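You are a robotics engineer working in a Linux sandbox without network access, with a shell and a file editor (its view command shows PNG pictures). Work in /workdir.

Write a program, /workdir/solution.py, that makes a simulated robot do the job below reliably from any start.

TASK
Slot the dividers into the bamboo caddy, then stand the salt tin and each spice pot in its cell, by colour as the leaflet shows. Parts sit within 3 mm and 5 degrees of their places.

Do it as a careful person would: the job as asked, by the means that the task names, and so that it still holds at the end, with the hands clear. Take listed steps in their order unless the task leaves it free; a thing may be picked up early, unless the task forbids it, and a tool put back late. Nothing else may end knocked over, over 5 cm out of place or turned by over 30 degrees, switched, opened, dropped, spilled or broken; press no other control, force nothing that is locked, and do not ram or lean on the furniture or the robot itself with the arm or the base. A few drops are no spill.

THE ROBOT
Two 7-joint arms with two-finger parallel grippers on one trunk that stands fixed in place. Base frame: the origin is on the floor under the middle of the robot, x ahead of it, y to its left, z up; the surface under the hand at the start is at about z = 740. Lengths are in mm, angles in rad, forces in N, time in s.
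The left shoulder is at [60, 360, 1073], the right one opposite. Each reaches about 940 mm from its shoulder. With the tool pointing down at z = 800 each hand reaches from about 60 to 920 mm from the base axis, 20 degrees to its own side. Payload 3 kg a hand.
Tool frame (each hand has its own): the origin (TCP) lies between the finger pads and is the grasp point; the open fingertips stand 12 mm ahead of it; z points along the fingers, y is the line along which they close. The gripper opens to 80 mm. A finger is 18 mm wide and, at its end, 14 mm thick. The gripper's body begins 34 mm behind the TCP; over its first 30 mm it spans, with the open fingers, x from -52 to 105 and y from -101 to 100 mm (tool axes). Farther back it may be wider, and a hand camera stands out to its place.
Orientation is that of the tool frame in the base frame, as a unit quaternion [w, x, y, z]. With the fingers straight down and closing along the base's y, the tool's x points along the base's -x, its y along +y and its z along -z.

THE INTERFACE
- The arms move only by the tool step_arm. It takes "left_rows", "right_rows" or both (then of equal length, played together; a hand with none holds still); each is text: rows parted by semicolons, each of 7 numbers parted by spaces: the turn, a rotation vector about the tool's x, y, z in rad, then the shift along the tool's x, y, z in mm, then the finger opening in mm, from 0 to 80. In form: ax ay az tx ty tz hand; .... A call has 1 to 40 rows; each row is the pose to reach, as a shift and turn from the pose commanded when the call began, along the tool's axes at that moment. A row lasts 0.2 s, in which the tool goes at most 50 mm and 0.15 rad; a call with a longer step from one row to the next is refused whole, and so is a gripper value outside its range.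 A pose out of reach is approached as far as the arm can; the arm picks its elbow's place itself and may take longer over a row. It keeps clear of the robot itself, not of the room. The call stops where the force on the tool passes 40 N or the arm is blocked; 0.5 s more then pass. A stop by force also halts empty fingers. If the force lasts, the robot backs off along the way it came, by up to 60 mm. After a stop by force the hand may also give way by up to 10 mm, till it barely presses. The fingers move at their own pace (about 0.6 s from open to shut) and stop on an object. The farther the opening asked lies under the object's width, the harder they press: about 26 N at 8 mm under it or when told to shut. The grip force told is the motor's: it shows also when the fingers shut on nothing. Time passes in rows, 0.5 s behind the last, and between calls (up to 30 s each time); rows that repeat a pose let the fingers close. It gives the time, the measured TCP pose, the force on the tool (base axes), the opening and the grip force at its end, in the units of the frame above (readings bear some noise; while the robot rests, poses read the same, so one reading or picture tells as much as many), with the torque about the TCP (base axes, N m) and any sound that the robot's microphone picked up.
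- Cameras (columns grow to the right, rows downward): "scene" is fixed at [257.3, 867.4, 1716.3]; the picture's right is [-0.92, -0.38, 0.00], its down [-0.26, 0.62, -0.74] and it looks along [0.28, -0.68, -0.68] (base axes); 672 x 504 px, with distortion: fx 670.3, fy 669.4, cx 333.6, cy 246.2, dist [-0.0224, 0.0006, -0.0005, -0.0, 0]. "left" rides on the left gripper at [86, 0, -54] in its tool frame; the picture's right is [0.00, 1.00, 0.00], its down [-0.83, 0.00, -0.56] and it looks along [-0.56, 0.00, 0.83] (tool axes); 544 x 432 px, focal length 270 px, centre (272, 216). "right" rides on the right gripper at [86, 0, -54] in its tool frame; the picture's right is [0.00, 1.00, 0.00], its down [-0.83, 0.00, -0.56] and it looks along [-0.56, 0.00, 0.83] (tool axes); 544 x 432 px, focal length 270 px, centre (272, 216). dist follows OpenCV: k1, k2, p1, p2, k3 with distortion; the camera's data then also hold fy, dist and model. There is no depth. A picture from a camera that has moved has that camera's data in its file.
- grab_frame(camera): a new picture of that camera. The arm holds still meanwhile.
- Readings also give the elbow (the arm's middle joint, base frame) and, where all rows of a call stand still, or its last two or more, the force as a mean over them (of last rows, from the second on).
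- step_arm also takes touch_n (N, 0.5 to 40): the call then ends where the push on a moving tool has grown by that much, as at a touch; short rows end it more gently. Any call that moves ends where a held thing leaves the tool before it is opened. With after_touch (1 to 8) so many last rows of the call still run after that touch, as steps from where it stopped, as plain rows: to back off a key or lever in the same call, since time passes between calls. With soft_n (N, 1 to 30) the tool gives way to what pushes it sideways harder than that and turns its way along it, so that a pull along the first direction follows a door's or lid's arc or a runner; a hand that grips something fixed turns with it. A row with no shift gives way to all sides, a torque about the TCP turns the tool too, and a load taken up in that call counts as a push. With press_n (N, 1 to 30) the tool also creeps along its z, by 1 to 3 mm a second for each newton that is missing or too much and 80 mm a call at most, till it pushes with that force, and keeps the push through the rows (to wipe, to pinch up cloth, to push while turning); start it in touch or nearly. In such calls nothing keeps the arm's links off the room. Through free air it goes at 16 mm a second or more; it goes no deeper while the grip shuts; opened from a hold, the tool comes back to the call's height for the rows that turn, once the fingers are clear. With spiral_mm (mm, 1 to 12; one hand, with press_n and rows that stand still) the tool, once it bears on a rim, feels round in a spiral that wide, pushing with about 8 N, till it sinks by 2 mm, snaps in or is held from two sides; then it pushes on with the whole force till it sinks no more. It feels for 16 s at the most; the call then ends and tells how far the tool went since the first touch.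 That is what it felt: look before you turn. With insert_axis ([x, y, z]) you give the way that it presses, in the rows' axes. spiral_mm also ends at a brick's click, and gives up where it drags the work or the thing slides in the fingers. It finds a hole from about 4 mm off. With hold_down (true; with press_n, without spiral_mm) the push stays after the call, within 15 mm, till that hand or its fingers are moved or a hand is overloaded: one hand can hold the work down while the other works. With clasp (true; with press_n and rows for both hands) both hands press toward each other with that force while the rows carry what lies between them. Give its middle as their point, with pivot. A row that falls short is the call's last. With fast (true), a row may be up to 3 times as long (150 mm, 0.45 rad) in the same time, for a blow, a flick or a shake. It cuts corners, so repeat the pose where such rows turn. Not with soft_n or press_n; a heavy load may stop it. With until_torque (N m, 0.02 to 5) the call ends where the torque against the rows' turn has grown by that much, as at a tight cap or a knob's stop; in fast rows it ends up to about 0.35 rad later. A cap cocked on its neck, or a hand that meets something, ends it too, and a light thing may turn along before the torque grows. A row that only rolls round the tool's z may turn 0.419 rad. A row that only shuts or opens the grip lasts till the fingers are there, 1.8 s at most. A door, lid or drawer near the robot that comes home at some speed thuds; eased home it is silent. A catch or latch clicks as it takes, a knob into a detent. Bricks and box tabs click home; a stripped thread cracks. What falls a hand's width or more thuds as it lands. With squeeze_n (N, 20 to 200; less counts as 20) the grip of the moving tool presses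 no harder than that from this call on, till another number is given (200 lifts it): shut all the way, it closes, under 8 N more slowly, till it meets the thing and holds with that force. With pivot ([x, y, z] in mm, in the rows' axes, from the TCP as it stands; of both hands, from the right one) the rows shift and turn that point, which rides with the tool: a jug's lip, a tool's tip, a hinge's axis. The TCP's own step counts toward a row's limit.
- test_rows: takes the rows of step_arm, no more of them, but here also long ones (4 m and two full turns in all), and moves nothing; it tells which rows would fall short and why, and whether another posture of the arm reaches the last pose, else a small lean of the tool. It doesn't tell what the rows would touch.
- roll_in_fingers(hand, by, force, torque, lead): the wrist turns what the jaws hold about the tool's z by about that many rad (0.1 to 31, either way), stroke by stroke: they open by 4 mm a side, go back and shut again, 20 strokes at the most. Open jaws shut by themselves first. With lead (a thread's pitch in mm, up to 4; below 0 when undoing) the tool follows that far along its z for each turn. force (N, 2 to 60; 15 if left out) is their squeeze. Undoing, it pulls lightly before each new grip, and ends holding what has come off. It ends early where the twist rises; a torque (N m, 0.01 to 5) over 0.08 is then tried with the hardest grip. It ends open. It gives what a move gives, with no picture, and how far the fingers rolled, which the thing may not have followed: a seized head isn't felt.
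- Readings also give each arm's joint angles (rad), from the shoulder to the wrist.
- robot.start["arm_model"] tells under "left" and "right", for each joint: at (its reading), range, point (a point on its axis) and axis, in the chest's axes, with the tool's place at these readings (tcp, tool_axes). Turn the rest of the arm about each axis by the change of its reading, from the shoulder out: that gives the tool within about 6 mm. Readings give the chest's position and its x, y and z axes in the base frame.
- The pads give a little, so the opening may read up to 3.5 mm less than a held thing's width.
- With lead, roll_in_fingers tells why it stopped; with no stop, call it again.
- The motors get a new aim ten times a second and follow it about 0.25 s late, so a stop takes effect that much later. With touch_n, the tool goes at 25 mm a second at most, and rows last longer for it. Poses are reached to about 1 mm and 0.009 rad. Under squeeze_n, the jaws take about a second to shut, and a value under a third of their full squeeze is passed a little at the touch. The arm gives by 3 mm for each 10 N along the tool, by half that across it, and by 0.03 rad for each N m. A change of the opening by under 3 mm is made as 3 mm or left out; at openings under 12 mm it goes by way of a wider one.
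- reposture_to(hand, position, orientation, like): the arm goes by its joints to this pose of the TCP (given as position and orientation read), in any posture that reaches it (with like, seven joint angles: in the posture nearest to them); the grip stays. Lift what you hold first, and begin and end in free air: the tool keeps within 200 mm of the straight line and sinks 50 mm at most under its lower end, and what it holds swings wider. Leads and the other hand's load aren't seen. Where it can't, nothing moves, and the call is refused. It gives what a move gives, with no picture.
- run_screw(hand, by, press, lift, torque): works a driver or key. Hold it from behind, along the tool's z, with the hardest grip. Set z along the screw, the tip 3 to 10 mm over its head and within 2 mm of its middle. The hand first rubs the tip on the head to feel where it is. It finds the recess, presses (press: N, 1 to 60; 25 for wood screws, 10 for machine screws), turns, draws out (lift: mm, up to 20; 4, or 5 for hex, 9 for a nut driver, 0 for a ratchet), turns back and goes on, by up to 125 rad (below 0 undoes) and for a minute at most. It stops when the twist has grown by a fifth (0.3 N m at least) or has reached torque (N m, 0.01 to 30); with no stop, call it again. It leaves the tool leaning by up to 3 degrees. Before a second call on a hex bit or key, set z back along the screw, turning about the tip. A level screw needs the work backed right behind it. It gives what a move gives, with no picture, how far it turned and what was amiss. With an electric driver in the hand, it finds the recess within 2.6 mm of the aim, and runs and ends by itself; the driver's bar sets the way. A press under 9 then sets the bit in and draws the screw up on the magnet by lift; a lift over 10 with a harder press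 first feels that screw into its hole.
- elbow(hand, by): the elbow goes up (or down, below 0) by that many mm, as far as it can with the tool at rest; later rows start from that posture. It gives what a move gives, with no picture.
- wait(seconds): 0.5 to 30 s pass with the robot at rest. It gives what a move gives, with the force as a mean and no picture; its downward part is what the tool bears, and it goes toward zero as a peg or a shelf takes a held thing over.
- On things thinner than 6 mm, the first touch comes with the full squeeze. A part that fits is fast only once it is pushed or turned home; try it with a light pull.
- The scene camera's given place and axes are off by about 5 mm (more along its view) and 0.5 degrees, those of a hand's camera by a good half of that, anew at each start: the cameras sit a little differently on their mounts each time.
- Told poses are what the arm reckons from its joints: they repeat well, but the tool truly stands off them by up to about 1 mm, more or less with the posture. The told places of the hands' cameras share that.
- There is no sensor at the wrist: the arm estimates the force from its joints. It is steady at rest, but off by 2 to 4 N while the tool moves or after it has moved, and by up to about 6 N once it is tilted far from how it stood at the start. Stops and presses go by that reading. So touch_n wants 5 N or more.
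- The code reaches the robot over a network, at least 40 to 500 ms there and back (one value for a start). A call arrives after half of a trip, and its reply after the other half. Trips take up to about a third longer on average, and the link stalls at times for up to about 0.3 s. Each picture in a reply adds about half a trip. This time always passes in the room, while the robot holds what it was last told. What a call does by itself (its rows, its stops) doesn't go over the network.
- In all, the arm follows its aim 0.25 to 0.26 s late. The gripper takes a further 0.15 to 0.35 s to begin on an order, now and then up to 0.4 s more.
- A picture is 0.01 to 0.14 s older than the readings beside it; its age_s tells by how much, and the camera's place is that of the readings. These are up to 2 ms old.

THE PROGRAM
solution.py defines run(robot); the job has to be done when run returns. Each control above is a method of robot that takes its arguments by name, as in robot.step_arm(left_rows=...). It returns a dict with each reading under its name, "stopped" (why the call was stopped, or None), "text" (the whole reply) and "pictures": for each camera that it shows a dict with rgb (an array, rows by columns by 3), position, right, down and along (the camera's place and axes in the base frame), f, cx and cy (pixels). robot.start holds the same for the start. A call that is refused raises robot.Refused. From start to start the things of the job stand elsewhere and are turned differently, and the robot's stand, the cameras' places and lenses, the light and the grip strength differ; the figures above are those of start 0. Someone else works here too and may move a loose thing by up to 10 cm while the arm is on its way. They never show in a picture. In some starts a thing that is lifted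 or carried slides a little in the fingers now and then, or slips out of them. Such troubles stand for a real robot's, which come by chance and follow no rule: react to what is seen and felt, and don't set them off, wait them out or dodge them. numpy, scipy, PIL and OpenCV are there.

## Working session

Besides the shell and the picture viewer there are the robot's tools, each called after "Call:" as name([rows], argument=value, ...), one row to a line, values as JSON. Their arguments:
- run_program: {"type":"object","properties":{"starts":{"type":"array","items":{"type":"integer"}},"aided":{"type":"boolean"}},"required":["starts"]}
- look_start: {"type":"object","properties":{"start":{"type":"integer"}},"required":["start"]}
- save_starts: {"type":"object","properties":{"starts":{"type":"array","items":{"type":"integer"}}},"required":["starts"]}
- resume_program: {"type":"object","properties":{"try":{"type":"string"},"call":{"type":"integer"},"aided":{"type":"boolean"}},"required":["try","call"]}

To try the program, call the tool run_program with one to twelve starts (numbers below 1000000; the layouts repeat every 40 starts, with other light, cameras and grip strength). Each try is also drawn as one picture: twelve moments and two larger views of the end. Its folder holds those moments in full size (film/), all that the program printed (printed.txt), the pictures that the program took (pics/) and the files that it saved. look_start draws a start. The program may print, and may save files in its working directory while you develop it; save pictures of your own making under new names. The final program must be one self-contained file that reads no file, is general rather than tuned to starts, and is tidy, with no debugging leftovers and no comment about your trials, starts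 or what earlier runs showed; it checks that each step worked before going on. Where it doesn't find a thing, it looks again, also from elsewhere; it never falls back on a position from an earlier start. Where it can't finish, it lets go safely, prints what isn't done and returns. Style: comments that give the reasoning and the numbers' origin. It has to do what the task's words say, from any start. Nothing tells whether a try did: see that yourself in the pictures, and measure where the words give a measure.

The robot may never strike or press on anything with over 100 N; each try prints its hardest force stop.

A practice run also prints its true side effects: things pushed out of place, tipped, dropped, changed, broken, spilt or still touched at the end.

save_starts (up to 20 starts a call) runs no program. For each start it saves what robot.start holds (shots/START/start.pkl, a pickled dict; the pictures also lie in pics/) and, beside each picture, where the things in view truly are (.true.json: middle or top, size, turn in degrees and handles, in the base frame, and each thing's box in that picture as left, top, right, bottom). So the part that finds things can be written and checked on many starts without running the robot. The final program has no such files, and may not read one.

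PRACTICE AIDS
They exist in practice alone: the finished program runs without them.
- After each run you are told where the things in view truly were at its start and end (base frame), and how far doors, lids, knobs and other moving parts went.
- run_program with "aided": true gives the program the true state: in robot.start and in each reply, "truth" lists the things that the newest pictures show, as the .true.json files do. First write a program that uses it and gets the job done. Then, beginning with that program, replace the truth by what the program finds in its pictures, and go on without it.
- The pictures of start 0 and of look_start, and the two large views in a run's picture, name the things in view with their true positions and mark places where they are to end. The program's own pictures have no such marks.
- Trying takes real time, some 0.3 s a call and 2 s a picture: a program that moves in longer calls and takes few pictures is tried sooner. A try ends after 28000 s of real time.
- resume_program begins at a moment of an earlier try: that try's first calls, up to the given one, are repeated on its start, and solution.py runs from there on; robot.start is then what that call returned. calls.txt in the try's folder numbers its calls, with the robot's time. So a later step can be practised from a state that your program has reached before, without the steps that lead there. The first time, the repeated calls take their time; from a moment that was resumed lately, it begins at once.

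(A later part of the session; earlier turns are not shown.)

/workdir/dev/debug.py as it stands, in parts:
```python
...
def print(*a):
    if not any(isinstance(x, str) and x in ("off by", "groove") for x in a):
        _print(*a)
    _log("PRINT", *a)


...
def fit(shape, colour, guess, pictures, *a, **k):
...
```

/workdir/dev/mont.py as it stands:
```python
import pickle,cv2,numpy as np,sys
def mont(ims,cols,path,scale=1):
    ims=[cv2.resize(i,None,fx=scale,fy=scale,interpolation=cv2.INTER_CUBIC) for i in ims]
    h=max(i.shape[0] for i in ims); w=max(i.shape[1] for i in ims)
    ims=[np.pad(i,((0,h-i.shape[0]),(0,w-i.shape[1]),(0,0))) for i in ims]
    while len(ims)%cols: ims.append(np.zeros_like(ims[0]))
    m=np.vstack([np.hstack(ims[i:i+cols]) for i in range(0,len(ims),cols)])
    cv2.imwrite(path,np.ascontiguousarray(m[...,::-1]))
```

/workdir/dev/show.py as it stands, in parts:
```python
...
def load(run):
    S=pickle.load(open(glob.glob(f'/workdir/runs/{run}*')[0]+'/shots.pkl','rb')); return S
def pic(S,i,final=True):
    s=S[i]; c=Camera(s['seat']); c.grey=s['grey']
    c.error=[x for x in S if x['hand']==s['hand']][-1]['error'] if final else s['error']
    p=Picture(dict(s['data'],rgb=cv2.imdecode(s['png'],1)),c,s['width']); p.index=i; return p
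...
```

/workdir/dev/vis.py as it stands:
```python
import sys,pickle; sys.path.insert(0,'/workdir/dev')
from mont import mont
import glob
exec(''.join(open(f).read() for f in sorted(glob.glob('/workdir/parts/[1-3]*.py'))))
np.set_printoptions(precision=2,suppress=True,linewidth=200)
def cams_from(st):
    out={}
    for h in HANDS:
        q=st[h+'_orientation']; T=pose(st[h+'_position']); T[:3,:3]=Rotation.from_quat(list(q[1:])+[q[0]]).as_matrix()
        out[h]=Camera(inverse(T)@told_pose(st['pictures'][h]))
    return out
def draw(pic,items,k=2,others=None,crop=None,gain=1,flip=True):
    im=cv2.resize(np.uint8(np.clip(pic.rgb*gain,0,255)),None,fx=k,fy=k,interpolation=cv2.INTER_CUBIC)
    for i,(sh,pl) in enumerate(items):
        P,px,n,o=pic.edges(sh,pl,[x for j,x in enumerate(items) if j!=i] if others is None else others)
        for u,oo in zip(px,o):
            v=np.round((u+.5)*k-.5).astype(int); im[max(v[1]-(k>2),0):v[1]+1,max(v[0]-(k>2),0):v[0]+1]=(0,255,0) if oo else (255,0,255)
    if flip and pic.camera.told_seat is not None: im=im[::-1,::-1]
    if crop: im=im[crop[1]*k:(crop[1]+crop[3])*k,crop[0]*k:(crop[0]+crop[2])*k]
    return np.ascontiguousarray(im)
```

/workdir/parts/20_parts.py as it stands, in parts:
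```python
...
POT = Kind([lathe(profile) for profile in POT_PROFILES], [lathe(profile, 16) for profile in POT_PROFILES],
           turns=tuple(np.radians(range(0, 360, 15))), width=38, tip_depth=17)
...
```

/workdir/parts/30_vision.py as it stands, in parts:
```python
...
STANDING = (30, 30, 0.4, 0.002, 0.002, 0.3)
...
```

```bash
cd /workdir && cat parts/40_arm.py parts/50_plan.py
```

```text
# ----------------------------------------------------------------------------
# The arms
# ----------------------------------------------------------------------------

FINGERS_DOWN = pose(turn=(0, np.pi, 0))      # with the camera toward the robot
# From the arm's model: upper arm and forearm span 719 mm when straight, the wrist lies 207 mm
# behind the TCP and 88 mm to its side, and the last joint turns 164 degrees either way.
FULL_STRETCH, WRIST_BACK, WRIST_ASIDE, ROLL_RANGE = 719.0, 207.0, 88.0, np.radians(164)
ROW_SHIFT, ROW_TURN = 40.0, 0.13             # a little under what a row may ask


class Trouble(Exception):
    """A step did not go as planned, so the table has to be looked at again."""


def hand_pose(position, yaw=0.0, pitch=0.0, spin=0.0):
    """Fingers down, pitched about the line along which they close, then spun about themselves."""
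    return pose(position, (0, 0, yaw)) @ pose(turn=(0, pitch, 0)) @ pose(turn=(0, 0, spin)) @ FINGERS_DOWN


class Arm:
    def __init__(self, robot, hand):
        self.robot, self.hand = robot, hand
        self.side = 1 if hand == "left" else -1
        self.shoulder = np.array(robot.start["chest position"]) + (60, 360 * self.side, 0)
        self.opening = 80.0
        self.load, self.held = None, None      # the thing in the fingers, and its pose in the tool's frame
        self._read(robot.start)
        self.camera = Camera(inverse(self.tool) @ told_pose(robot.start["pictures"][hand]))

    def _read(self, reply):
        w, x, y, z = reply[self.hand + "_orientation"]
        self.tool = pose(reply[self.hand + "_position"], Rotation.from_quat((x, y, z, w)).as_rotvec())
        self.width = reply[self.hand + "_grip_width"]

    def bearing(self, point):
        return np.arctan2(point[1] - self.shoulder[1], point[0] - self.shoulder[0])

    def roll(self, tool):
        """How far the last joint stands from the middle of its range, which lies 45 degrees inward."""
        yaw = np.arctan2(-tool[0, 1], tool[1, 1])
        return wrap(yaw - self.bearing(tool[:3, 3]) + self.side * np.pi / 4)

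    def stretch(self, tool):
        """The distance from shoulder to wrist."""
        axis, flange = tool[:3, 2], tool[:3, 3] - WRIST_BACK * tool[:3, 2] - self.shoulder
        return np.linalg.norm(flange - WRIST_ASIDE * unit(flange - (flange @ axis) * axis))

    def reaches(self, tool):
        return 240 < self.stretch(tool) < FULL_STRETCH - 8 and abs(self.roll(tool)) < ROLL_RANGE - 0.2

    def line(self, start, end, step=ROW_SHIFT):
        """Poses on the straight way to the end, turning the way round that the last joint allows."""
        yaw = self.roll(end) - self.roll(start) + wrap(self.bearing(end[:3, 3]) - self.bearing(start[:3, 3]))
        rest = twist(inverse(pose(turn=(0, 0, yaw)) @ start) @ end)[3:]
        shift = end[:3, 3] - start[:3, 3]
        count = int(max(np.linalg.norm(shift) / step, (abs(yaw) + np.linalg.norm(rest)) / ROW_TURN)) + 1
        facing = shifted(start, -start[:3, 3])
        return [pose(start[:3, 3] + part * shift, (0, 0, part * yaw)) @ facing @ pose(turn=part * rest)
                for part in np.arange(1, count + 1) / count]

    def follow(self, poses, **options):
        """Play poses as rows. Gives the reason if the motion was stopped, else None."""
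        start = self.tool
        while poses:
            # A call takes 40 rows, and a rotation vector wraps at half a turn.
            steps = [twist(inverse(start) @ place) for place in poses[:40]]
            steps = list(itertools.takewhile(lambda step: np.linalg.norm(step[3:]) < 2.8, steps))
            rows = "; ".join(" ".join(f"{value:.4f}" for value in (*step[3:], *step[:3], self.opening)) for step in steps)
            reply = self.robot.step_arm(**{self.hand + "_rows": rows}, **options)
            self._read(reply)
            if reply["stopped"]:
                return reply["stopped"]
            start, poses = poses[len(steps) - 1], poses[len(steps):]
        return None

    def move(self, *waypoints):
        """Go through free air. The arm lags a row and a bit behind, so it rests at each corner."""
        poses, start = [], self.tool
        for end in waypoints:
            poses += self.line(start, end) + [end]
            start = end
        stopped = self.follow(poses)
        miss = twist(inverse(start) @ self.tool)
        if stopped or np.linalg.norm(miss[:3]) > 6 or np.linalg.norm(miss[3:]) > 0.06:
            raise Trouble(f"the {self.hand} arm did not arrive: {stopped or 'it fell short'}")

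    def feel_down(self, depth, force, step=5.0):
        """Sink by depth, or until the push has grown by force. Gives how much of the way is left."""
        end = shifted(self.tool, (0, 0, -depth))
        self.follow(self.line(self.tool, end, step), touch_n=force)
        return self.tool[2, 3] - end[2, 3]

        self.opening = float(opening)
        self.follow([self.tool] * 2)

    def look(self):
        picture = Picture(self.robot.grab_frame(camera=self.hand)["pictures"][self.hand], self.camera, self.width)
        self.tool = picture.tool       # the same pose as the readings, but told with more digits
        return picture
# ----------------------------------------------------------------------------
# Planning: which hand takes a thing how, and by which way it gets there
# ----------------------------------------------------------------------------

# Hands and loads travel 30 mm over the tallest thing of the job, a pot in its cell, wherever
# the things were last seen: someone may have moved one into the way.
SAFE_Z = TABLE_Z + FLOOR + POT.height + 30
ROOM = 16.0          # more clearance than this is not worth any effort
RELEASE = 9.0        # the fingers open by this much to let go; the next cap is 22 mm away, a finger 14 thick


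def clearance(body, obstacles):
    """The least gap between two lists of (shape, pose), up to ROOM."""
    least = ROOM
    for (shape, place), (other, where) in itertools.product(body, obstacles):
        into = inverse(where) @ place
        for solid, points in ((other, apply(into, shape.points)), (shape, apply(inverse(into), other.points))):
            near = points[(np.abs(points - solid.centre) < solid.size / 2 + least).all(1)]
            if len(near):
                least = min(least, solid.gap(near).min())
    return least


def body_of(arm, tool):
    """The hand at this pose, with what it holds."""
    hand = [(hand_shape(round(arm.opening if arm.load is None else arm.load.kind.width)), tool)]
    return hand + ([(arm.load.kind.hull, tool @ arm.held)] if arm.load else [])


def lifted(arm, tool):
    """The pose straight above, if need be, at which hand and load are over SAFE_Z."""
    lowest = min(apply(place, shape.corners)[:, 2].min() for shape, place in body_of(arm, tool))
    return shifted(tool, (0, 0, max(0.0, SAFE_Z - lowest)))


def route(arm, goal, tall):
    """Waypoints up, across and down to the goal. To pass the tall obstacles, the hand draws back or rises."""
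    ends = [lifted(arm, arm.tool), lifted(arm, goal)]
    needed = min(clearance(body_of(arm, end), tall) for end in ends) - 2
    for back, rise in ((0, 0), (60, 0), (0, 60), (130, 0), (60, 120), (200, 60), (130, 190)):
        detour = [shifted(end, (-back, 0, rise)) for end in ends] if back or rise else []
        points = [arm.tool, ends[0], *detour, ends[1], goal]
        path = [tool for start, end in itertools.pairwise(points[1:-1]) for tool in arm.line(start, end)]
        if all(arm.stretch(tool) < FULL_STRETCH and clearance(body_of(arm, tool), tall) > needed for tool in path):
            return [end for start, end in itertools.pairwise(points) if not np.allclose(start, end)]
    raise Trouble(f"the {arm.hand} arm has no free way")


def strain(arm, tool):
    """A cost for working near the limits of an arm; a pitch of 10 degrees costs 1."""
    if not (arm.reaches(tool) and arm.reaches(shifted(tool, (0, 0, 120)))):
        return np.inf
    return 3 * ramp(arm.stretch(tool), FULL_STRETCH - 45, FULL_STRETCH - 8) ** 2 + (arm.roll(tool) / 2.2) ** 4


def best_tool(arm, kind, place, grip, opening, obstacles):
    """Of the tool poses that have a part at this place in this grip, the best, and its cost."""
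    tools = [place @ pose(turn=(0, 0, turn)) @ grip for turn in kind.turns]
    best, least = None, np.inf
    for cost, tool in sorted(((strain(arm, tool), tool) for tool in tools), key=lambda pair: pair[0]):
        if cost >= least:
            break
        hand = [(hand_shape(round(opening)), tool)]
        gap = clearance(hand, obstacles)
        cost += 5 * (1 - gap / ROOM) ** 2
        if cost < least and gap > 1.5 and clearance(hand, [(kind.hull, place)]) > 2:
            best, least = tool, cost
    return best, least


def grips(kind):
    """The ways to hold an upright part, as (cost, tool pose in the part's frame), cheapest first.

    Pitching the hand about the line along which it closes keeps the pads flat on the part
    and adds up to 120 mm of reach.
    """
    found = []
    for degrees, along in itertools.product(range(-40, 41, 10), kind.grip_spots):
        pitch = np.radians(degrees)
        tip = 12 * np.cos(pitch) + 9 * abs(np.sin(pitch))        # the finger's lowest corner, under the TCP
        for flip in (0, np.pi) if kind is SHORT else (0,):
            found.append((abs(degrees / 10) ** 1.4 + abs(along) / 12,
                          hand_pose((along, 0, kind.height - kind.tip_depth + tip), flip, pitch)))
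    return sorted(found, key=lambda pair: pair[0])


def plan_carry(arms, kind, start, goal, opening, obstacles):
    """The best (cost, arm, tool pose at the start) for taking a part from start to goal."""
    best = (np.inf, None, None)
    for (cost, grip), arm in itertools.product(grips(kind), arms):
        if cost >= best[0]:
            break
        tool, to_pick = best_tool(arm, kind, start, grip, opening, obstacles)
        if cost + to_pick < best[0]:
            total = cost + to_pick + best_tool(arm, kind, goal, grip, kind.width + RELEASE, obstacles)[1]
            if total < best[0]:
                best = (total, arm, tool)
    return best


def viewpoint(arm, point, spin, distance, tall, slant=0.42):
    """A tool pose from which the camera sees the point at this slant to the tool's z, or None.

    The part of the picture that the fingers leave free lies about 0.42 rad off the tool's z.
    The hand leans outward only as far as the reach demands.
    """
    seen_at = arm.camera.told_seat[:3, 3] + distance * np.array([-np.sin(slant), 0, np.cos(slant)])
    for lean in np.radians((0, 10, 20, 30, 40)):
        tool = lifted(arm, hand_pose(point, arm.bearing(point), -lean, spin) @ pose(-seen_at))
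        if arm.reaches(tool) and arm.stretch(tool) < FULL_STRETCH - 20 and clearance(body_of(arm, tool), tall) >= ROOM:
            return tool
    return None
```

```bash
cd /workdir && cat parts/60_job.py dev/debug.py dev/lg.sh dev/show.py
```

```text
# ----------------------------------------------------------------------------
# The job
# ----------------------------------------------------------------------------

HALF_TURN = pose(turn=(0, 0, np.pi))
ATTEMPTS = 7


class Thing:
    def __init__(self, name, kind, colour, seat=None):
        self.name, self.kind, self.colour = name, kind, colour
        self.seat = seat and pose((*seat[:2], FLOOR), (0, 0, np.radians(seat[2])))     # its pose in the caddy
        self.place = None        # its pose when last seen; None while it is held or not found
        self.seated = False
        self.attempts = 0


def kit():
    """The parts in the leaflet's order, with x, y and turn of their seats in the caddy."""
    return [Thing("long divider", LONG, "walnut", (0, 0, 0)),
            Thing("left cross divider", CROSS, "walnut", (-60, 0, 90)),
            Thing("right cross divider", CROSS, "walnut", (60, 0, 90)),
            Thing("short divider", SHORT, "walnut", (0, -28.75, 90)),
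            Thing("salt tin", TIN, None, (0, 30, 0))] + [
        Thing(colour + " pot", POT, colour, (x, y, 0)) for colour, x, y in (
            ("black", -90, 30), ("blue", 90, 30), ("red", -90, -30), ("yellow", -30, -30), ("green", 30, -30), ("orange", 90, -30))]


class Job:
    def __init__(self, robot):
        self.robot = robot
        self.arms = [Arm(robot, hand) for hand in HANDS]
        self.active = self.arms[0]
        self.caddy, self.leaflet = Thing("caddy", CADDY, "wood"), Thing("leaflet", LEAFLET, None)
        self.parts = kit()
        # In this order things are sought: each explains away what a later one might be taken for.
        self.things = [self.caddy] + self.parts[4:] + [self.leaflet] + self.parts[:4]

    # -- what is where --

    def shapes(self, *but):
        return [(thing.kind.shape, thing.place) for thing in self.things if thing.place is not None and thing not in but]

    def obstacles(self, *but):
        return [(thing.kind.hull, thing.place) for thing in self.things if thing.place is not None and thing not in but]

    def tall(self):
        return [(LEAFLET.hull, self.leaflet.place)] if self.leaflet.place is not None else []

    def goal_of(self, part):
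        return self.caddy.place @ part.seat

    def set_place(self, thing, place):
        if thing is self.caddy and thing.place is not None:
            for part in self.parts:
                if part.seated:
                    part.place = place @ inverse(thing.place) @ part.place
        thing.place = place

    def measure(self, thing, pictures, doubt=5.0, guess=None):
        """Fit a thing anew where it was last seen, by its colour first and, if that is poor, by edges alone."""
        guess = thing.place if guess is None else guess
        spread = STANDING[:5] + (1e-3 if thing.kind is POT else STANDING[5],)
        fits = []
        for colour in dict.fromkeys((thing.colour, None)):
            fits.append(fit(thing.kind.shape, colour, guess, pictures, self.shapes(thing), spread, doubt=doubt))
            if fits[-1].support > 0.85:
                break
        return max(fits, key=lambda found: found.support)

    def confirm(self, thing, picture, doubt=5.0):
        found = self.measure(thing, [picture], doubt)
        if found.support < 0.62 or found.count < 25:
            raise Trouble(f"the {thing.name} is not where it was")
        self.set_place(thing, found.place)

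    def find(self, thing, pictures):
        rests = ("racked",) if thing.kind in DIVIDERS else ("standing",)
        riders = [part for part in self.parts if part.seated and thing is self.caddy]
        found = search(thing.kind, "bamboo" if thing is self.caddy else thing.colour, pictures, self.shapes(thing, *riders), rests)
        if not (found and found.likeness > 0.2 and found.support > 0.5):
            return False
        if thing is self.caddy and thing.place is not None and found.place[:2, 0] @ thing.place[:2, 0] < 0:
            found.place = found.place @ HALF_TURN        # it has been moved, but hardly turned round
        self.set_place(thing, found.place)
        return True

    def take_stock(self, pictures):
        """Check every loose thing that these pictures should show, and seek those that are gone."""
        missing = []
        for thing in self.things:
            if thing.seated or any(arm.load is thing for arm in self.arms):
                continue
            found = self.measure(thing, pictures) if thing.place is not None else None
            if found and found.support > 0.66 and found.count > 60:
                self.set_place(thing, found.place)
            elif found is None or (found.expected > 60 and thing is not self.leaflet):
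                missing.append(thing)
        for thing in missing:
            if thing is not self.caddy:
                thing.place = None
        return [thing for thing in missing if not self.find(thing, pictures)]

    def look(self, arm):
        """Take a picture, and see how the load sits in the fingers."""
        picture = arm.look()
        if arm.load:
            kind = arm.load.kind
            found = fit(kind.shape, arm.load.colour, arm.tool @ arm.held, [picture], (), (3, 1, 3, 0.01, 0.03, 0.01), arm.tool, doubt=3)
            if kind not in DIVIDERS and found.support > 0.6:
                arm.held = inverse(arm.tool) @ found.place
            picture.blockers.append((kind.shape, arm.tool @ arm.held))
        return picture

    # -- getting about --

    def go(self, arm, goal):
        arm.move(*route(arm, goal, self.tall()))

    def park(self, arm):
        home = hand_pose((350, 430 * arm.side, 1060))
        if np.linalg.norm(arm.tool[:3, 3] - home[:3, 3]) > 10:
            self.go(arm, home)

    def take_turn(self, arm):
        for other in self.arms:
            if other is not arm:
                self.park(other)
        self.active = arm

    def overview(self, arm):
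        pictures = []
        for x in (600, 400):
            self.go(arm, hand_pose((x, 240 * arm.side, 1070)))
            pictures.append(self.look(arm))
        return pictures

    def views(self, arm, point, spins, distance, **options):
        """Pictures of a point with the hand spun by these angles, as far as the arm can take them."""
        self.take_turn(arm)
        pictures = []
        for spin in spins:
            tool = viewpoint(arm, point, spin, distance, self.tall(), **options)
            if tool is not None:
                self.go(arm, tool)
                pictures.append(self.look(arm))
        return pictures

    def calibrate(self, arm):
        """Find the camera's true seat from three views of the caddy, with the hand spun between them."""
        pictures = self.views(arm, apply(self.caddy.place, (0, 0, RIM)), np.radians((50, -25, -100)) * arm.side, 260)
        found = fit(CADDY.shape, "wood", self.caddy.place, pictures, self.shapes(self.caddy), doubt=10, calibrate=True)
        self.caddy.place = found.place
        return pictures

    def face_caddy(self, pictures):
        """Settle which long wall is the front: it has a groove in the middle, which shows dark."""
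        darkness = []
        for side in (-1, 1):
            groove, beside = (apply(self.caddy.place, box(xs, (59 * side,), (RIM,))) for xs in ((-1.5, 0, 1.5), (-14, -11, 11, 14)))
            darkness.append(np.mean([1 - sample(p.hsv, p.project(groove)[0])[:, 2].mean() / sample(p.hsv, p.project(beside)[0])[:, 2].mean()
                                     for p in pictures]))
        print("groove", np.array(darkness))
        if darkness[1] > darkness[0]:
            self.caddy.place = self.caddy.place @ HALF_TURN

    def face_short(self, part):
        """Settle which end of the short divider has the tab, which shows only from the side."""
        arm = min(self.arms, key=lambda arm: np.linalg.norm(part.place[:3, 3] - arm.shoulder))
        centre = apply(part.place, SHORT.shape.centre)
        across = (yaw_of(part.place) - arm.bearing(centre)) % np.pi - np.pi / 2
        pictures = self.views(arm, centre, [across * 0.8], 190, slant=0.65)
        found = max((self.measure(part, pictures, 7, part.place @ turn) for turn in (np.eye(4), HALF_TURN)), key=lambda found: found.support)
        if found.support < 0.62:
            raise Trouble("the short divider is not where it was")
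        part.place = found.place

    def survey(self):
        pictures = [picture for arm in self.arms for picture in self.overview(arm)]
        for thing in self.things:
            self.find(thing, pictures)
        close = [picture for arm in self.arms[::-1] for picture in self.calibrate(arm)]
        self.face_caddy(close)
        for thing in self.things[1:]:
            if thing.place is not None:
                thing.place = self.measure(thing, pictures).place

    def look_again(self, point):
        arm = self.active
        pictures = self.views(arm, point, np.radians((20, -70)) * arm.side, 330)
        if self.take_stock(pictures):
            for arm in self.arms:
                self.take_turn(arm)
                pictures += self.overview(arm)
            self.take_stock(pictures)

    # -- handling --

    def pick(self, part, arm, tool, opening):
        grip = inverse(part.place) @ tool
        self.take_turn(arm)
        arm.opening = opening
        self.go(arm, lifted(arm, tool))
        self.confirm(part, self.look(arm))
        tool = part.place @ grip
        arm.move(at_height(tool, arm.tool[2, 3]))
        if arm.feel_down(arm.tool[2, 3] - tool[2, 3], 7) > 3:
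            raise Trouble(f"something is in the way of the {part.name}")
        self.confirm(part, self.look(arm), 3)
        tool = part.place @ grip
        if np.linalg.norm(twist(inverse(arm.tool) @ tool)[:3]) > 2:
            arm.move(tool)
        arm.set_grip(0)
        if abs(arm.width - part.kind.width) > 4:
            arm.set_grip(opening)
            raise Trouble(f"the grip on the {part.name} is wrong")
        # The fingers have drawn the part to their middle; along them it sits as it was seen.
        miss = (part.place[:3, 3] - apply(arm.tool @ inverse(grip), (0, 0, 0))) @ arm.tool[:3, :3]
        arm.load, arm.held = part, pose(miss * (1, 0, 1)) @ inverse(grip)
        part.place, part.seated = None, False

    def check_load(self, arm):
        if arm.load and abs(arm.width - arm.load.kind.width) > 4:
            part, arm.load = arm.load, None
            raise Trouble(f"the {part.name} has slipped from the fingers")

    def put(self, arm):
        part = arm.load
        self.take_turn(arm)
        tool, _ = best_tool(arm, part.kind, self.goal_of(part), inverse(arm.held), part.kind.width + RELEASE, self.obstacles())
        if tool is None:
            return self.set_down(arm)
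        seat = inverse(self.caddy.place) @ tool @ arm.held

        def aim():
            return self.caddy.place @ seat @ inverse(arm.held)

        self.go(arm, lifted(arm, tool))
        self.check_load(arm)
        self.confirm(self.caddy, self.look(arm))
        arm.move(at_height(aim(), arm.tool[2, 3]))
        over_rim = RIM - FLOOR + 7
        if arm.feel_down(arm.tool[2, 3] - aim()[2, 3] - over_rim, 7) > 3:
            raise Trouble(f"the {part.name} met something over the rim")
        self.check_load(arm)
        self.confirm(self.caddy, self.look(arm), 3)
        arm.move(shifted(aim(), (0, 0, over_rim)))
        left = arm.feel_down(arm.tool[2, 3] - aim()[2, 3] + 3, 10, 2) - 3
        if left > 3:
            raise Trouble(f"the {part.name} is stuck {left:.0f} mm over its seat")
        arm.set_grip(part.kind.width + RELEASE)
        arm.load, part.place, part.seated = None, self.caddy.place @ seat, True
        arm.move(lifted(arm, arm.tool))
        picture = self.look(arm)
        self.confirm(self.caddy, picture)
        found = self.measure(part, [picture], 3)
        print(part.name, "off by", twist(inverse(self.caddy.place @ seat) @ found.place)[:3].round(1), round(left, 1))

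    def free_spots(self, part):
        """Places on the bare table between the arms where a part may stand for a while."""
        for x, y in sorted(itertools.product(range(420, 700, 35), range(-140, 141, 35)), key=lambda xy: np.hypot(xy[0] - 540, xy[1])):
            if all(other.gap(apply(inverse(where), [(x, y, TABLE_Z + z) for z in (5, 30)])).min() > part.kind.shape.radius + 15
                   for other, where in self.obstacles(part)):
                yield on_table(x, y)

    def set_down(self, arm):
        part = arm.load
        for spot, yaw in itertools.product(self.free_spots(part), (0, np.pi / 2)):
            spot = spot @ pose(turn=(0, 0, yaw))
            tool, _ = best_tool(arm, part.kind, spot, inverse(arm.held), part.kind.width + 24, self.obstacles())
            if tool is not None:
                break
        else:
            raise Trouble(f"there is no room to put the {part.name} down")
        self.go(arm, lifted(arm, tool))
        self.check_load(arm)
        arm.feel_down(arm.tool[2, 3] - tool[2, 3] - 12, 7)
        if arm.feel_down(arm.tool[2, 3] - tool[2, 3] + 3, 7, 1.5) > 12:
            raise Trouble(f"something is under the {part.name}")
        arm.set_grip(part.kind.width + 24)
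        arm.load, part.place = None, tool @ arm.held
        arm.move(lifted(arm, arm.tool))

    def bring(self, part):
        arm = next((arm for arm in self.arms if arm.load is part), None)
        if arm is None:
            if part.place is None:
                raise Trouble(f"the {part.name} has not been found")
            if part.kind is SHORT:
                self.face_short(part)
            opening, obstacles = part.kind.width + 24, self.obstacles(part)
            cost, arm, tool = plan_carry(self.arms, part.kind, part.place, self.goal_of(part), opening, obstacles)
            if arm is None:
                if plan_carry(self.arms, part.kind, self.goal_of(part), self.goal_of(part), part.kind.width + RELEASE, obstacles)[1] is None:
                    raise Trouble("caddy out of reach")
                cost, arm, tool = plan_carry(self.arms, part.kind, part.place, next(self.free_spots(part)), opening, obstacles)
            if arm is None:
                raise Trouble(f"neither hand can take the {part.name}")
            self.pick(part, arm, tool, opening)
        self.put(arm)

    def recover(self):
        arm = self.active
        if arm.load and abs(arm.width - arm.load.kind.width) > 4:
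            arm.load = None
        point = at_height(arm.tool, TABLE_Z + 20)[:3, 3]
        arm.move(lifted(arm, arm.tool))
        if not arm.load:
            arm.opening = 80.0
        self.look_again(point)

    def work(self):
        self.survey()
        for part in self.parts:
            while not part.seated and part.attempts < 3:
                part.attempts += 1
                try:
                    self.bring(part)
                except Trouble as trouble:
                    print(trouble)
                    self.recover()
            if self.active.load:
                self.set_down(self.active)
        for arm in self.arms:
            self.park(arm)
        print("not done:", [part.name for part in self.parts if not part.seated])


def run(robot):
    job = Job(robot)
    try:
        job.work()
    except Trouble as trouble:
        print("Not done:", trouble)


# ---------------- development logging (not part of the final program) ----------------
import pickle as _pickle, time as _time, traceback as _traceback
np.set_printoptions(precision=2, suppress=True, linewidth=220)
_LOG = open("log.txt", "w")
_SHOTS, _STATE = [], {"calls": 0, "t": 0, "truth": None, "job": None, "depth": 0}
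_print = print


def _log(*a):
    _print(*a, file=_LOG, flush=True)


def print(*a):
    if not any(isinstance(x, str) and x in ("off by", "groove") for x in a):
        _print(*a)
    _log("PRINT", *a)


class _Spy:
    def __init__(self, robot):
        self._r, self.start, self.Refused = robot, robot.start, robot.Refused

    def __getattr__(self, name):
        def call(**kw):
            _STATE["calls"] += 1
            rep = getattr(self._r, name)(**kw)
            _STATE["t"] = rep.get("t", _STATE["t"])
            if name == "grab_frame":
                _STATE["truth"] = rep.get("truth")
            elif name == "step_arm":
                h = "left" if "left_rows" in kw else "right"
                rows = kw[h + "_rows"].split(";")
                _log(f"  #{_STATE['calls']} t{rep['t']} {h[0]} n{len(rows)} last[{' '.join('%.3g' % round(float(v), 3) for v in rows[-1].split())}]",
                     {k: v for k, v in kw.items() if "rows" not in k} or "", rep[h + "_position"], "w", rep[h + "_grip_width"], "F", rep[h + "_contact_force"],
                     "STOP " + rep["stopped"][:400] if rep["stopped"] else "", *[f"{k}={v}" for k, v in rep.items() if k not in self.start and k != "truth" and "allow" not in k and "mean force" not in k])
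            else:
                _log(f"  #{_STATE['calls']} {name}", rep.get("text", "")[:300])
            return rep
        return call


_look = Arm.look


def _look_logged(self):
    p = _look(self)
    job = _STATE["job"]
    p.index = len(_SHOTS)
    _SHOTS.append(dict(data={k: v for k, v in p.data.items() if k != "rgb"}, png=cv2.imencode(".png", np.asarray(p.data["rgb"]))[1], hand=self.hand,
                       width=self.width, seat=self.camera.told_seat, error=self.camera.error, grey=self.camera.grey, truth=_STATE["truth"],
                       load=self.load and self.load.name, held=self.held, call=_STATE["calls"],
                       things={t.name: (t.place, t.seated) for t in job.things}))
    extra = ""
    if self.load and _STATE["truth"]:
        c = apply(p.tool @ self.held, self.load.kind.shape.centre)
        t = min(_STATE["truth"], key=lambda t: np.linalg.norm(c - t["centre"]))
        extra = f"held {t['name']}: true-believed (tool axes) {(t['centre'] - c) @ p.tool[:3, :3]} tilt {t['tilt']}"
    _log(f"  #{_STATE['calls']} PIC {p.index} {self.hand} {extra}")
    return p


Arm.look = _look_logged
_fit, _search = fit, search
_NAMES = {id(k.shape): n for n, k in dict(caddy=CADDY, long=LONG, cross=CROSS, short=SHORT, pot=POT, tin=TIN, leaflet=LEAFLET).items()}


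def _err(shape, place):
    if not _STATE["truth"]:
        return ""
    c = apply(place, shape.centre)
    t = min(_STATE["truth"], key=lambda t: np.linalg.norm(c - t["centre"]) + 99 * (_NAMES[id(shape)] not in t["name"]))
    return f"err {c - t['centre']} dyaw {(np.degrees(yaw_of(place)) - t['yaw'] + 90) % 180 - 90:.1f}"


def fit(shape, colour, guess, pictures, *a, **k):
    r = _fit(shape, colour, guess, pictures, *a, **k)
    if not _STATE["depth"]:
        d = twist(inverse(guess) @ r.place)
        _log(f"     fit {_NAMES.get(id(shape))} {colour} pics{[getattr(p, 'index', -1) for p in pictures]} S{r.support:.2f} n{r.count} moved {d[:3]} {np.degrees(d[3:])} sd {r.spread[:3]} {_err(shape, r.place)}",
             f"seat {twist(pictures[0].camera.error) * (1, 1, 1, 57.3, 57.3, 57.3)}" if k.get("calibrate") else "")
    return r


def search(kind, colour, pictures, *a, **k):
    _STATE["depth"] += 1
    t0 = _time.time()
    r = _search(kind, colour, pictures, *a, **k)
    _STATE["depth"] -= 1
    _log(f"     search {_NAMES[id(kind.shape)]} {colour} pics{[getattr(p, 'index', -1) for p in pictures]} {_time.time() - t0:.1f}s",
         r and f"L{r.likeness:.2f} S{r.support:.2f} n{r.count} {r.rest} at {r.place[:3, 3]} {np.degrees(yaw_of(r.place)):.0f}")
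    return r


def _trace(name):
    inner = getattr(Job, name)

    def outer(self, *a, **k):
        _STATE["job"] = self
        _log(name.upper(), *[getattr(x, "name", getattr(x, "hand", "")) for x in a])
        try:
            return inner(self, *a, **k)
        except Trouble as e:
            _log("TROUBLE in", name, ":", e)
            raise
    setattr(Job, name, outer)


for _name in list(vars(Job)):
    if callable(getattr(Job, _name)) and _name[0] != "_" and _name not in (
            "shapes", "obstacles", "tall", "set_place", "find", "confirm", "look", "go", "park", "take_turn", "goal_of", "measure", "check_load", "free_spots", "views"):
        _trace(_name)
_run = run


def run(robot):
    t0 = _time.time()
    try:
        _run(_Spy(robot))
    except Exception:
        _log(_traceback.format_exc())
        _print("CRASH", _traceback.format_exc().splitlines()[-1])
    finally:
        _pickle.dump(_SHOTS, open("shots.pkl", "wb"))
        _print(f"[{_STATE['calls']} calls, {len(_SHOTS)} pictures, robot {_STATE['t']} s, real {_time.time() - t0:.0f} s]")
#!/bin/bash
# lg.sh RUN FROM_PATTERN NLINES
f=$(ls -d /workdir/runs/$1*)/log.txt
grep -A${3:-30} -m${4:-1} -e "$2" $f | sed -e 's/  */ /g' -e 's/\[ /[/g' -e "s/{'touch_n': \([0-9]*\)}/T\1/" -e 's/stopped in row/row/' -e 's/; the commanded.*//' -e 's/true-believed (tool axes)/d/' -e 's/ sd \[[^]]*\]//' | cut -c1-${W:-170}
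# show.py RUN idx... : montage of the program's pictures with the believed poses drawn in
exec(open('/workdir/dev/vis.py').read().replace('[1-3]*','[0-9]*'))
KINDS={t.name:t for t in kit()}; KINDS['caddy']=Thing('caddy',CADDY,'bamboo'); KINDS['leaflet']=Thing('leaflet',LEAFLET,None)
def load(run):
    S=pickle.load(open(glob.glob(f'/workdir/runs/{run}*')[0]+'/shots.pkl','rb')); return S
def pic(S,i,final=True):
    s=S[i]; c=Camera(s['seat']); c.grey=s['grey']
    c.error=[x for x in S if x['hand']==s['hand']][-1]['error'] if final else s['error']
    p=Picture(dict(s['data'],rgb=cv2.imdecode(s['png'],1)),c,s['width']); p.index=i; return p
def items(S,i):
    s=S[i]; it=[(KINDS[n].kind.shape,pl) for n,(pl,_) in s['things'].items() if pl is not None and n in KINDS]
    if s['load']: it.append((KINDS[s['load']].kind.shape,pic(S,i).tool@s['held']))
    return it
if __name__=='__main__':
    S=load(sys.argv[1]); a=[x for x in sys.argv[2:] if x.isdigit()]; plain='plain' in sys.argv
    k=2 if len(a)<=2 else 1
    ims=[]
    for i in map(int,a):
        im=draw(pic(S,i),[] if plain else items(S,i),k); cv2.putText(im,str(i),(5,425*k),0,.7,(255,255,0),2); ims.append(im)
    mont(ims,min(3,len(ims)) if k==1 else 1 if len(ims)==1 else 2,'/workdir/pics/m.png')
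```

```bash
cd /workdir && for r in 009_start0 009_start1 009_start2 009_start3; do echo == $r; grep -n -e TROUBLE -e "STOP" -e PRINT runs/$r/log.txt | grep -v "TROUBLE in bring" | sed -e 's/  */ /g' -e 's/last\[[^]]*\]//' -e 's/stopped in row/row/' -e 's/; the commanded.*//' -e 's/the force on the tool changed by as much as was asked/TOUCH/' | grep -v TOUCH | cut -c1-190; done
```

```text
== 009_start0
45:PRINT groove [0. 0.55]
90:PRINT long divider off by [-0.1 -0.4 0.1] -0.6
118:PRINT left cross divider off by [-0. 0.1 0. ] -0.2
146:PRINT right cross divider off by [0. 0.2 0. ] 0.1
164: #79 t155.7 l n12  [783.1, 228.1, 891.7] w 0.0 F [-0.2, 0.7, 0.2] STOP row 4 (left hand): the held thing left the tool
165:TROUBLE in put : the left arm did not arrive: row 4 (left hand): the held thing left the tool
167:PRINT the left arm did not arrive: row 4 (left hand): the held thing left the tool
222:PRINT short divider off by [0.2 0.2 0. ] -0.3
250:PRINT salt tin off by [-1.1 -0.8 -0.1] 0.2
257:TROUBLE in pick : the black pot is not where it was
259:PRINT the black pot is not where it was
292: #133 t249.9 l n15  [596.6, -202.1, 941.3] w 0.0 F [-0.4, 0.2, 1.5] STOP row 5 (left hand): the held thing left the tool
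293:TROUBLE in put : the left arm did not arrive: row 5 (left hand): the held thing left the tool
295:PRINT the left arm did not arrive: row 5 (left hand): the held thing left the tool
337:PRINT the black pot has not been found
405:PRINT blue pot off by [-0.1 -1.1 0.1] -0.0
436:PRINT red pot off by [-1. -1.2 -0.1] -0.7
466:PRINT yellow pot off by [ 0.4 -0.7 0. ] -0.4
497:PRINT green pot off by [-0.4 0.2 0.1] -0.3
528:PRINT orange pot off by [ 0.3 -0.3 0.3] -0.5
530:PRINT not done: ['black pot']
== 009_start1
45:PRINT groove [ 0.51 -0. ]
83:TROUBLE in put : the long divider is stuck 27 mm over its seat
85:PRINT the long divider is stuck 27 mm over its seat
125:TROUBLE in put : the long divider is stuck 21 mm over its seat
127:PRINT the long divider is stuck 21 mm over its seat
165:TROUBLE in put : the long divider is stuck 21 mm over its seat
167:PRINT the long divider is stuck 21 mm over its seat
196:TROUBLE in set_down : there is no room to put the long divider down
197:TROUBLE in work : there is no room to put the long divider down
198:PRINT Not done: there is no room to put the long divider down
== 009_start2
45:PRINT groove [-0. 0.55]
82:TROUBLE in put : the long divider is stuck 14 mm over its seat
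84:PRINT the long divider is stuck 14 mm over its seat
124:TROUBLE in put : the long divider is stuck 14 mm over its seat
126:PRINT the long divider is stuck 14 mm over its seat
164:TROUBLE in put : the long divider is stuck 14 mm over its seat
166:PRINT the long divider is stuck 14 mm over its seat
193:TROUBLE in set_down : there is no room to put the long divider down
194:TROUBLE in work : there is no room to put the long divider down
195:PRINT Not done: there is no room to put the long divider down
== 009_start3
45:PRINT groove [-0. 0.58]
83:TROUBLE in put : the long divider is stuck 23 mm over its seat
85:PRINT the long divider is stuck 23 mm over its seat
124:TROUBLE in put : the long divider is stuck 22 mm over its seat
126:PRINT the long divider is stuck 22 mm over its seat
164:TROUBLE in put : the long divider is stuck 23 mm over its seat
166:PRINT the long divider is stuck 23 mm over its seat
229:TROUBLE in pick : the left cross divider is not where it was
231:PRINT the left cross divider is not where it was
276:TROUBLE in put : the left cross divider is stuck 38 mm over its seat
278:PRINT the left cross divider is stuck 38 mm over its seat
317:TROUBLE in put : the left cross divider is stuck 37 mm over its seat
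319:PRINT the left cross divider is stuck 37 mm over its seat
381:TROUBLE in pick : the right cross divider is not where it was
383:PRINT the right cross divider is not where it was
464:PRINT right cross divider off by [-0. -0. 0.] -0.9
499:PRINT short divider off by [-0. 0. 0.] -0.8
527:PRINT salt tin off by [-0.4 -0.4 -0. ] -0.0
558:PRINT black pot off by [ 1.8 2.2 -0.1] -1.4
589:PRINT blue pot off by [ 0.8 1.1 -0.1] -0.8
620:PRINT red pot off by [-0.4 0.8 -0. ] -0.7
654:PRINT yellow pot off by [-0.4 -1.3 -0.2] -0.5
666:TROUBLE in pick : the green pot is not where it was
668:PRINT the green pot is not where it was
716:TROUBLE in pick : the green pot is not where it was
718:PRINT the green pot is not where it was
765:TROUBLE in pick : the green pot is not where it was
767:PRINT the green pot is not where it was
814:PRINT orange pot off by [-0.5 -0.1 0.1] 0.3
816:PRINT not done: ['long divider', 'left cross divider', 'green pot']
```

```bash
cd /workdir && cat dev/vis.py; ls runs/009_start0 runs/009_start0/film; cat build.sh
```

```text
import sys,pickle; sys.path.insert(0,'/workdir/dev')
from mont import mont
import glob
exec(''.join(open(f).read() for f in sorted(glob.glob('/workdir/parts/[1-3]*.py'))))
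np.set_printoptions(precision=2,suppress=True,linewidth=200)
def cams_from(st):
    out={}
    for h in HANDS:
        q=st[h+'_orientation']; T=pose(st[h+'_position']); T[:3,:3]=Rotation.from_quat(list(q[1:])+[q[0]]).as_matrix()
        out[h]=Camera(inverse(T)@told_pose(st['pictures'][h]))
    return out
def draw(pic,items,k=2,others=None,crop=None,gain=1,flip=True):
    im=cv2.resize(np.uint8(np.clip(pic.rgb*gain,0,255)),None,fx=k,fy=k,interpolation=cv2.INTER_CUBIC)
    for i,(sh,pl) in enumerate(items):
        P,px,n,o=pic.edges(sh,pl,[x for j,x in enumerate(items) if j!=i] if others is None else others)
        for u,oo in zip(px,o):
            v=np.round((u+.5)*k-.5).astype(int); im[max(v[1]-(k>2),0):v[1]+1,max(v[0]-(k>2),0):v[0]+1]=(0,255,0) if oo else (255,0,255)
    if flip and pic.camera.told_seat is not None: im=im[::-1,::-1]
    if crop: im=im[crop[1]*k:(crop[1]+crop[3])*k,crop[0]*k:(crop[0]+crop[2])*k]
    return np.ascontiguousarray(im)
runs/009_start0:
calls.txt
film
film.png
log.txt
pics
printed.txt
shots.pkl
solution.py

runs/009_start0/film:
00_0s.png
01_39s.png
02_61s.png
03_85s.png
04_107s.png
05_135s.png
06_162s.png
07_209s.png
08_246s.png
09_311s.png
10_370s.png
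11_442s.png
#!/bin/bash
# build.sh [final]
cd /workdir
python - "$@" <<'PY'
import glob,sys
s='\n\n\n'.join(open(f).read().strip('\n') for f in sorted(glob.glob('parts/*.py')))+'\n'
if 'final' not in sys.argv: s+=open('dev/debug.py').read()
compile(s,'solution.py','exec'); open('solution.py','w').write(s); print(len(s.splitlines()),'lines')
PY
```

```bash
cd /workdir && W=200 dev/lg.sh 009_start0 'PICK short' 32; echo ....; W=200 dev/lg.sh 009_start0 'PICK black' 6;  echo ....; W=200 dev/lg.sh 009_start3 'PICK green' 8; python dev/show.py 009_start3 87 88 89
```

```text
PICK short divider left 
 #73 t146.9 l n16 last[0.004 0 1.87 -32.2 4.68 0.804 30] [783.2, 227.0, 873.2] w 29.9 F [-1.7, 1.1, -0.3] 
 #74 PIC 26 left 
 fit short walnut pics[26] S0.99 n154 moved [-0. 0.42 -0.08] [0.01 -0. 0.14] err [-0.67 -0.54 -0.71] dyaw 0.2 
 #75 t148.1 l n2 last[0.002 -0.004 -0.004 0.019 -1.11 -0.002 30] [783.0, 228.0, 873.0] w 29.9 F [-0.8, -1.2, 1.1] 
 #76 t152.7 l n20 last[-0 -0 -0 0.588 0.559 95.7 30] T7 [783.4, 227.8, 777.2] w 29.9 F [-1.2, 0.3, 0.4] 
 #77 PIC 27 left 
 fit short walnut pics[27] S0.87 n97 moved [0.08 0.28 -0.05] [-0. 0. 0.05] err [-0.58 -0.26 -0.76] dyaw 0.3 
 #78 t154.3 l n2 last[-0 -0 -0 0 -0 0 0] [783.5, 227.8, 777.4] w 6.1 F [-1.2, 0.3, 0.5] 
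PUT left
 #79 t155.7 l n12 last[-0.005 0.005 -0.165 -90.8 233 -116 0] [783.1, 228.1, 891.7] w 0.0 F [-0.2, 0.7, 0.2] STOP row 4 (left hand): the held thing left the tool
TROUBLE in put : the left arm did not arrive: row 4 (left hand): the held thing left the tool
TROUBLE in bring : the left arm did not arrive: row 4 (left hand): the held thing left the tool
PRINT the left arm did not arrive: row 4 (left hand): the held thing left the tool
RECOVER
 #80 t156.7 l n2 last[-0 0 0 0 0 0 0] [783.1, 228.1, 891.8] w 0.0 F [-0.2, 0.8, 0.0] 
LOOK_AGAIN 
 #81 t161.5 l n21 last[-0.008 -0.009 -2.71 -39.3 7.51 -92.1 80] [743.6, 222.0, 984.3] w 80.0 F [0.2, 0.7, -0.1] 
 #82 t163.3 l n6 last[-0.001 0 -0.646 7.63 -5.62 -22 80] [734.2, 220.8, 1005.8] w 80.0 F [-0.5, -0.8, 0.0] 
 #83 PIC 28 left 
 #84 t166.9 l n14 last[-0.002 0.004 1.57 -50 48.1 -0.45 80] [776.0, 277.0, 1006.6] w 80.0 F [-1.8, -1.7, 0.3] 
 #85 PIC 29 left 
TAKE_STOCK 
 fit caddy wood pics[28, 29] S0.90 n559 moved [0.55 -0.91 0.23] [-0.03 -0.08 -0.05] err [-0.58 -1.2 -0.57] dyaw -0.5 
 fit tin None pics[28, 29] S0.79 n112 moved [-0.11 1.59 -0.09] [0.01 0.02 -0.09] err [-1.83 -1.76 0.29] dyaw -0.0 
 fit pot black pics[28, 29] S0.76 n16 moved [0.04 0.61 -0. ] [0. 0. 0.] err [-0.53 -0.19 -0.42] dyaw -18.0 
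 fit pot None pics[28, 29] S0.76 n16 moved [0.02 0.59 -0. ] [0. 0. 0.] err [-0.55 -0.21 -0.42] dyaw -18.0 
 fit pot blue pics[28, 29] S0.76 n39 moved [-1.06 0.33 -0.03] [-0. 0. -0.] err [-1.5 -0.76 -0.14] dyaw 67.2 
 fit pot None pics[28, 29] S0.76 n39 moved [-1.06 0.32 -0.03] [-0. 0. -0.] err [-1.5 -0.76 -0.14] dyaw 67.2 
 fit pot red pics[28, 29] S1.00 n44 moved [-3.4 -1.27 0.01] [-0. 0. -0.] err [-3.21 -2.4 -0.56] dyaw 38.5 
 fit pot yellow pics[28, 29] S0.96 n109 moved [-0.58 -2. -0.02] [-0.01 -0.01 0. ] err [-1.26 -2.66 -0.65] dyaw 47.4 
 fit pot green pics[28, 29] S0.96 n137 moved [-1.17 -5.83 -0.14] [-0.01 0. -0. ] err [-2.41 -5.69 -0.71] dyaw 48.2 
 fit pot orange pics[28, 29] S0.97 n108 moved [-0.54 0.13 -0. ] [-0.01 -0.01 0. ] err [-1.35 -1.32 -0.34] dyaw -36.8 
....
PICK black pot left 
 #120 t231.5 l n10 last[-0.006 0 0.099 -190 -169 -1.91 62] [595.2, -202.2, 874.1] w 61.8 F [0.0, 0.3, 0.5] 
 #121 PIC 41 left 
 fit pot black pics[41] S0.57 n77 moved [0.15 0.93 -0.4 ] [-0.04 0.03 -0. ] err [-0.5 0.18 -0.82] dyaw -18.0 
 fit pot None pics[41] S0.54 n74 moved [0.16 0.91 -0.41] [-0.04 0.03 -0. ] err [-0.48 0.16 -0.83] dyaw -18.0 
TROUBLE in pick : the black pot is not where it was
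TROUBLE in bring : the black pot is not where it was
....
PICK green pot right 
 #255 t498.6 r n17 last[-0.016 -0.003 1.69 320 244 1.41 62] [800.4, -219.6, 876.2] w 62.1 F [-0.6, 0.4, -0.9] 
 #256 PIC 88 right 
 fit pot green pics[88] S0.76 n103 moved [-0.65 1.63 0.34] [-0.03 0.02 0. ] err [0.81 0.36 -1.93] dyaw -24.8 
 fit pot None pics[88] S0.77 n105 moved [-0.7 1.54 0.38] [-0.03 0.02 0. ] err [0.75 0.27 -1.89] dyaw -24.8 
 #257 t500.0 r n2 last[-0.006 0.001 0.003 -0.139 1.09 -0.011 62] [799.5, -218.9, 876.1] w 62.1 F [-0.6, 0.1, -0.7] 
 #258 t503.1 r n12 last[-0 0 0 0.202 0.106 57 62] T7 [800.2, -219.3, 820.0] w 62.1 F [1.2, 1.7, 2.2] 
 #259 PIC 89 right 
 fit pot green pics[89] S0.50 n68 moved [0.56 1.84 0.2 ] [0.01 0.01 0. ] err [1.47 2.06 -1.69] dyaw -24.8 
```

View /workdir/runs/009_start0/film.png

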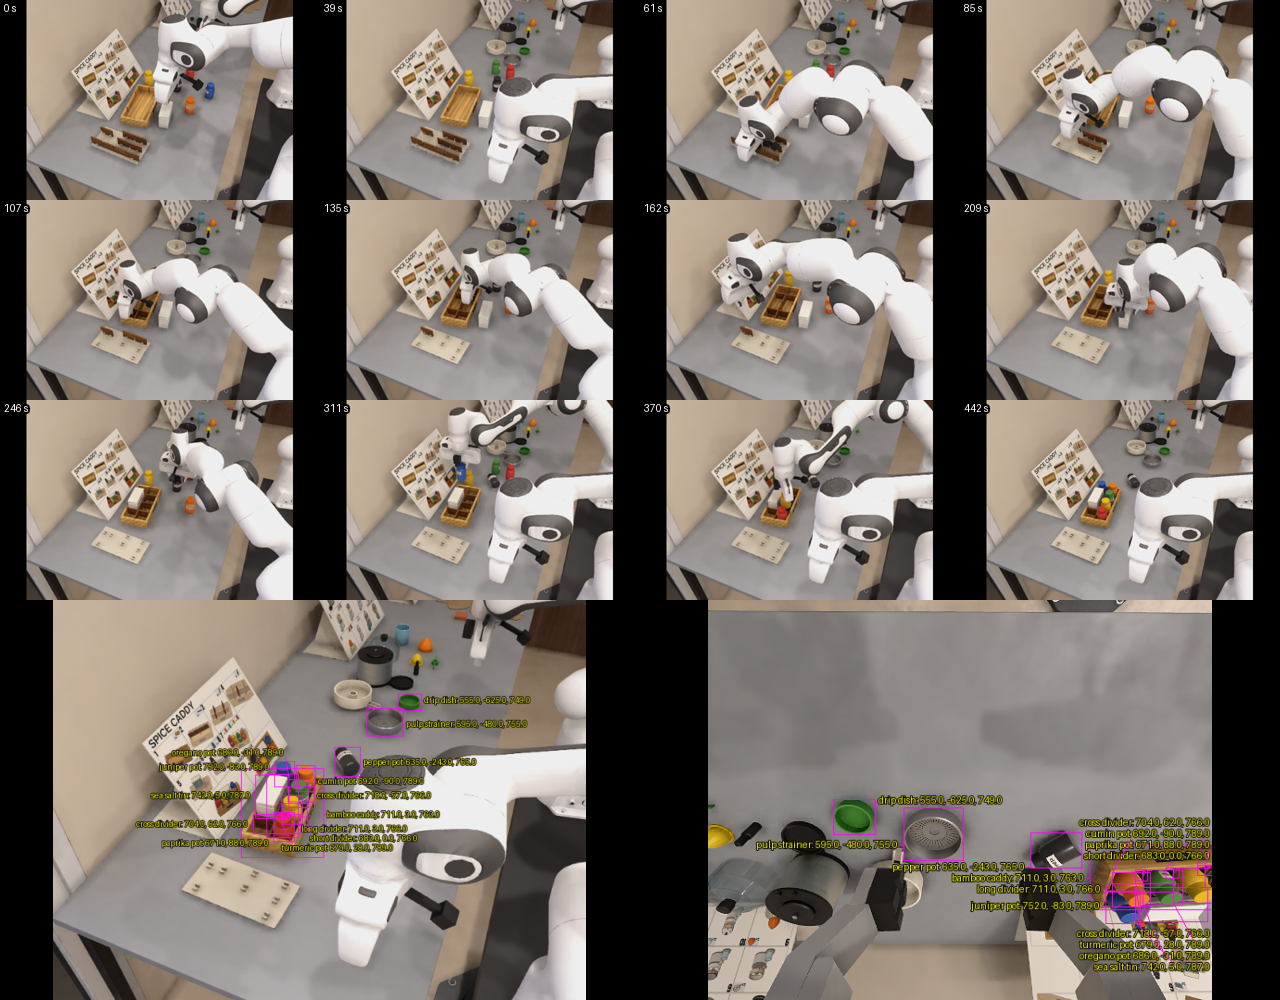

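```bash
cd /workdir && cat > dev/t8.py <<'E'
exec(open('/workdir/dev/show.py').read().split("if __name__")[0])
ims=[]
for run,i,name in (('009_start3',88,'green pot'),('009_start3',89,'green pot'),('009_start0',41,'black pot'),('009_start0',43,'black pot')):
    S=load(run); p=pic(S,i); pl=S[i]['things'][name][0]
    f=fit(POT.shape,name.split()[0],pl,[p],(),STANDING[:5]+(1e-3,),doubt=4)
    print(f.support,f.count)
    ims.append(draw(p,[(POT.shape,f.place)],2,crop=(122,40,300,260),gain=1.3))
mont(ims,2,'/workdir/pics/m.png')
E
python dev/t8.py
```

```text
0.7573529411764706 103
0.5 68
0.5588235294117647 76
0.697841726618705 97
```

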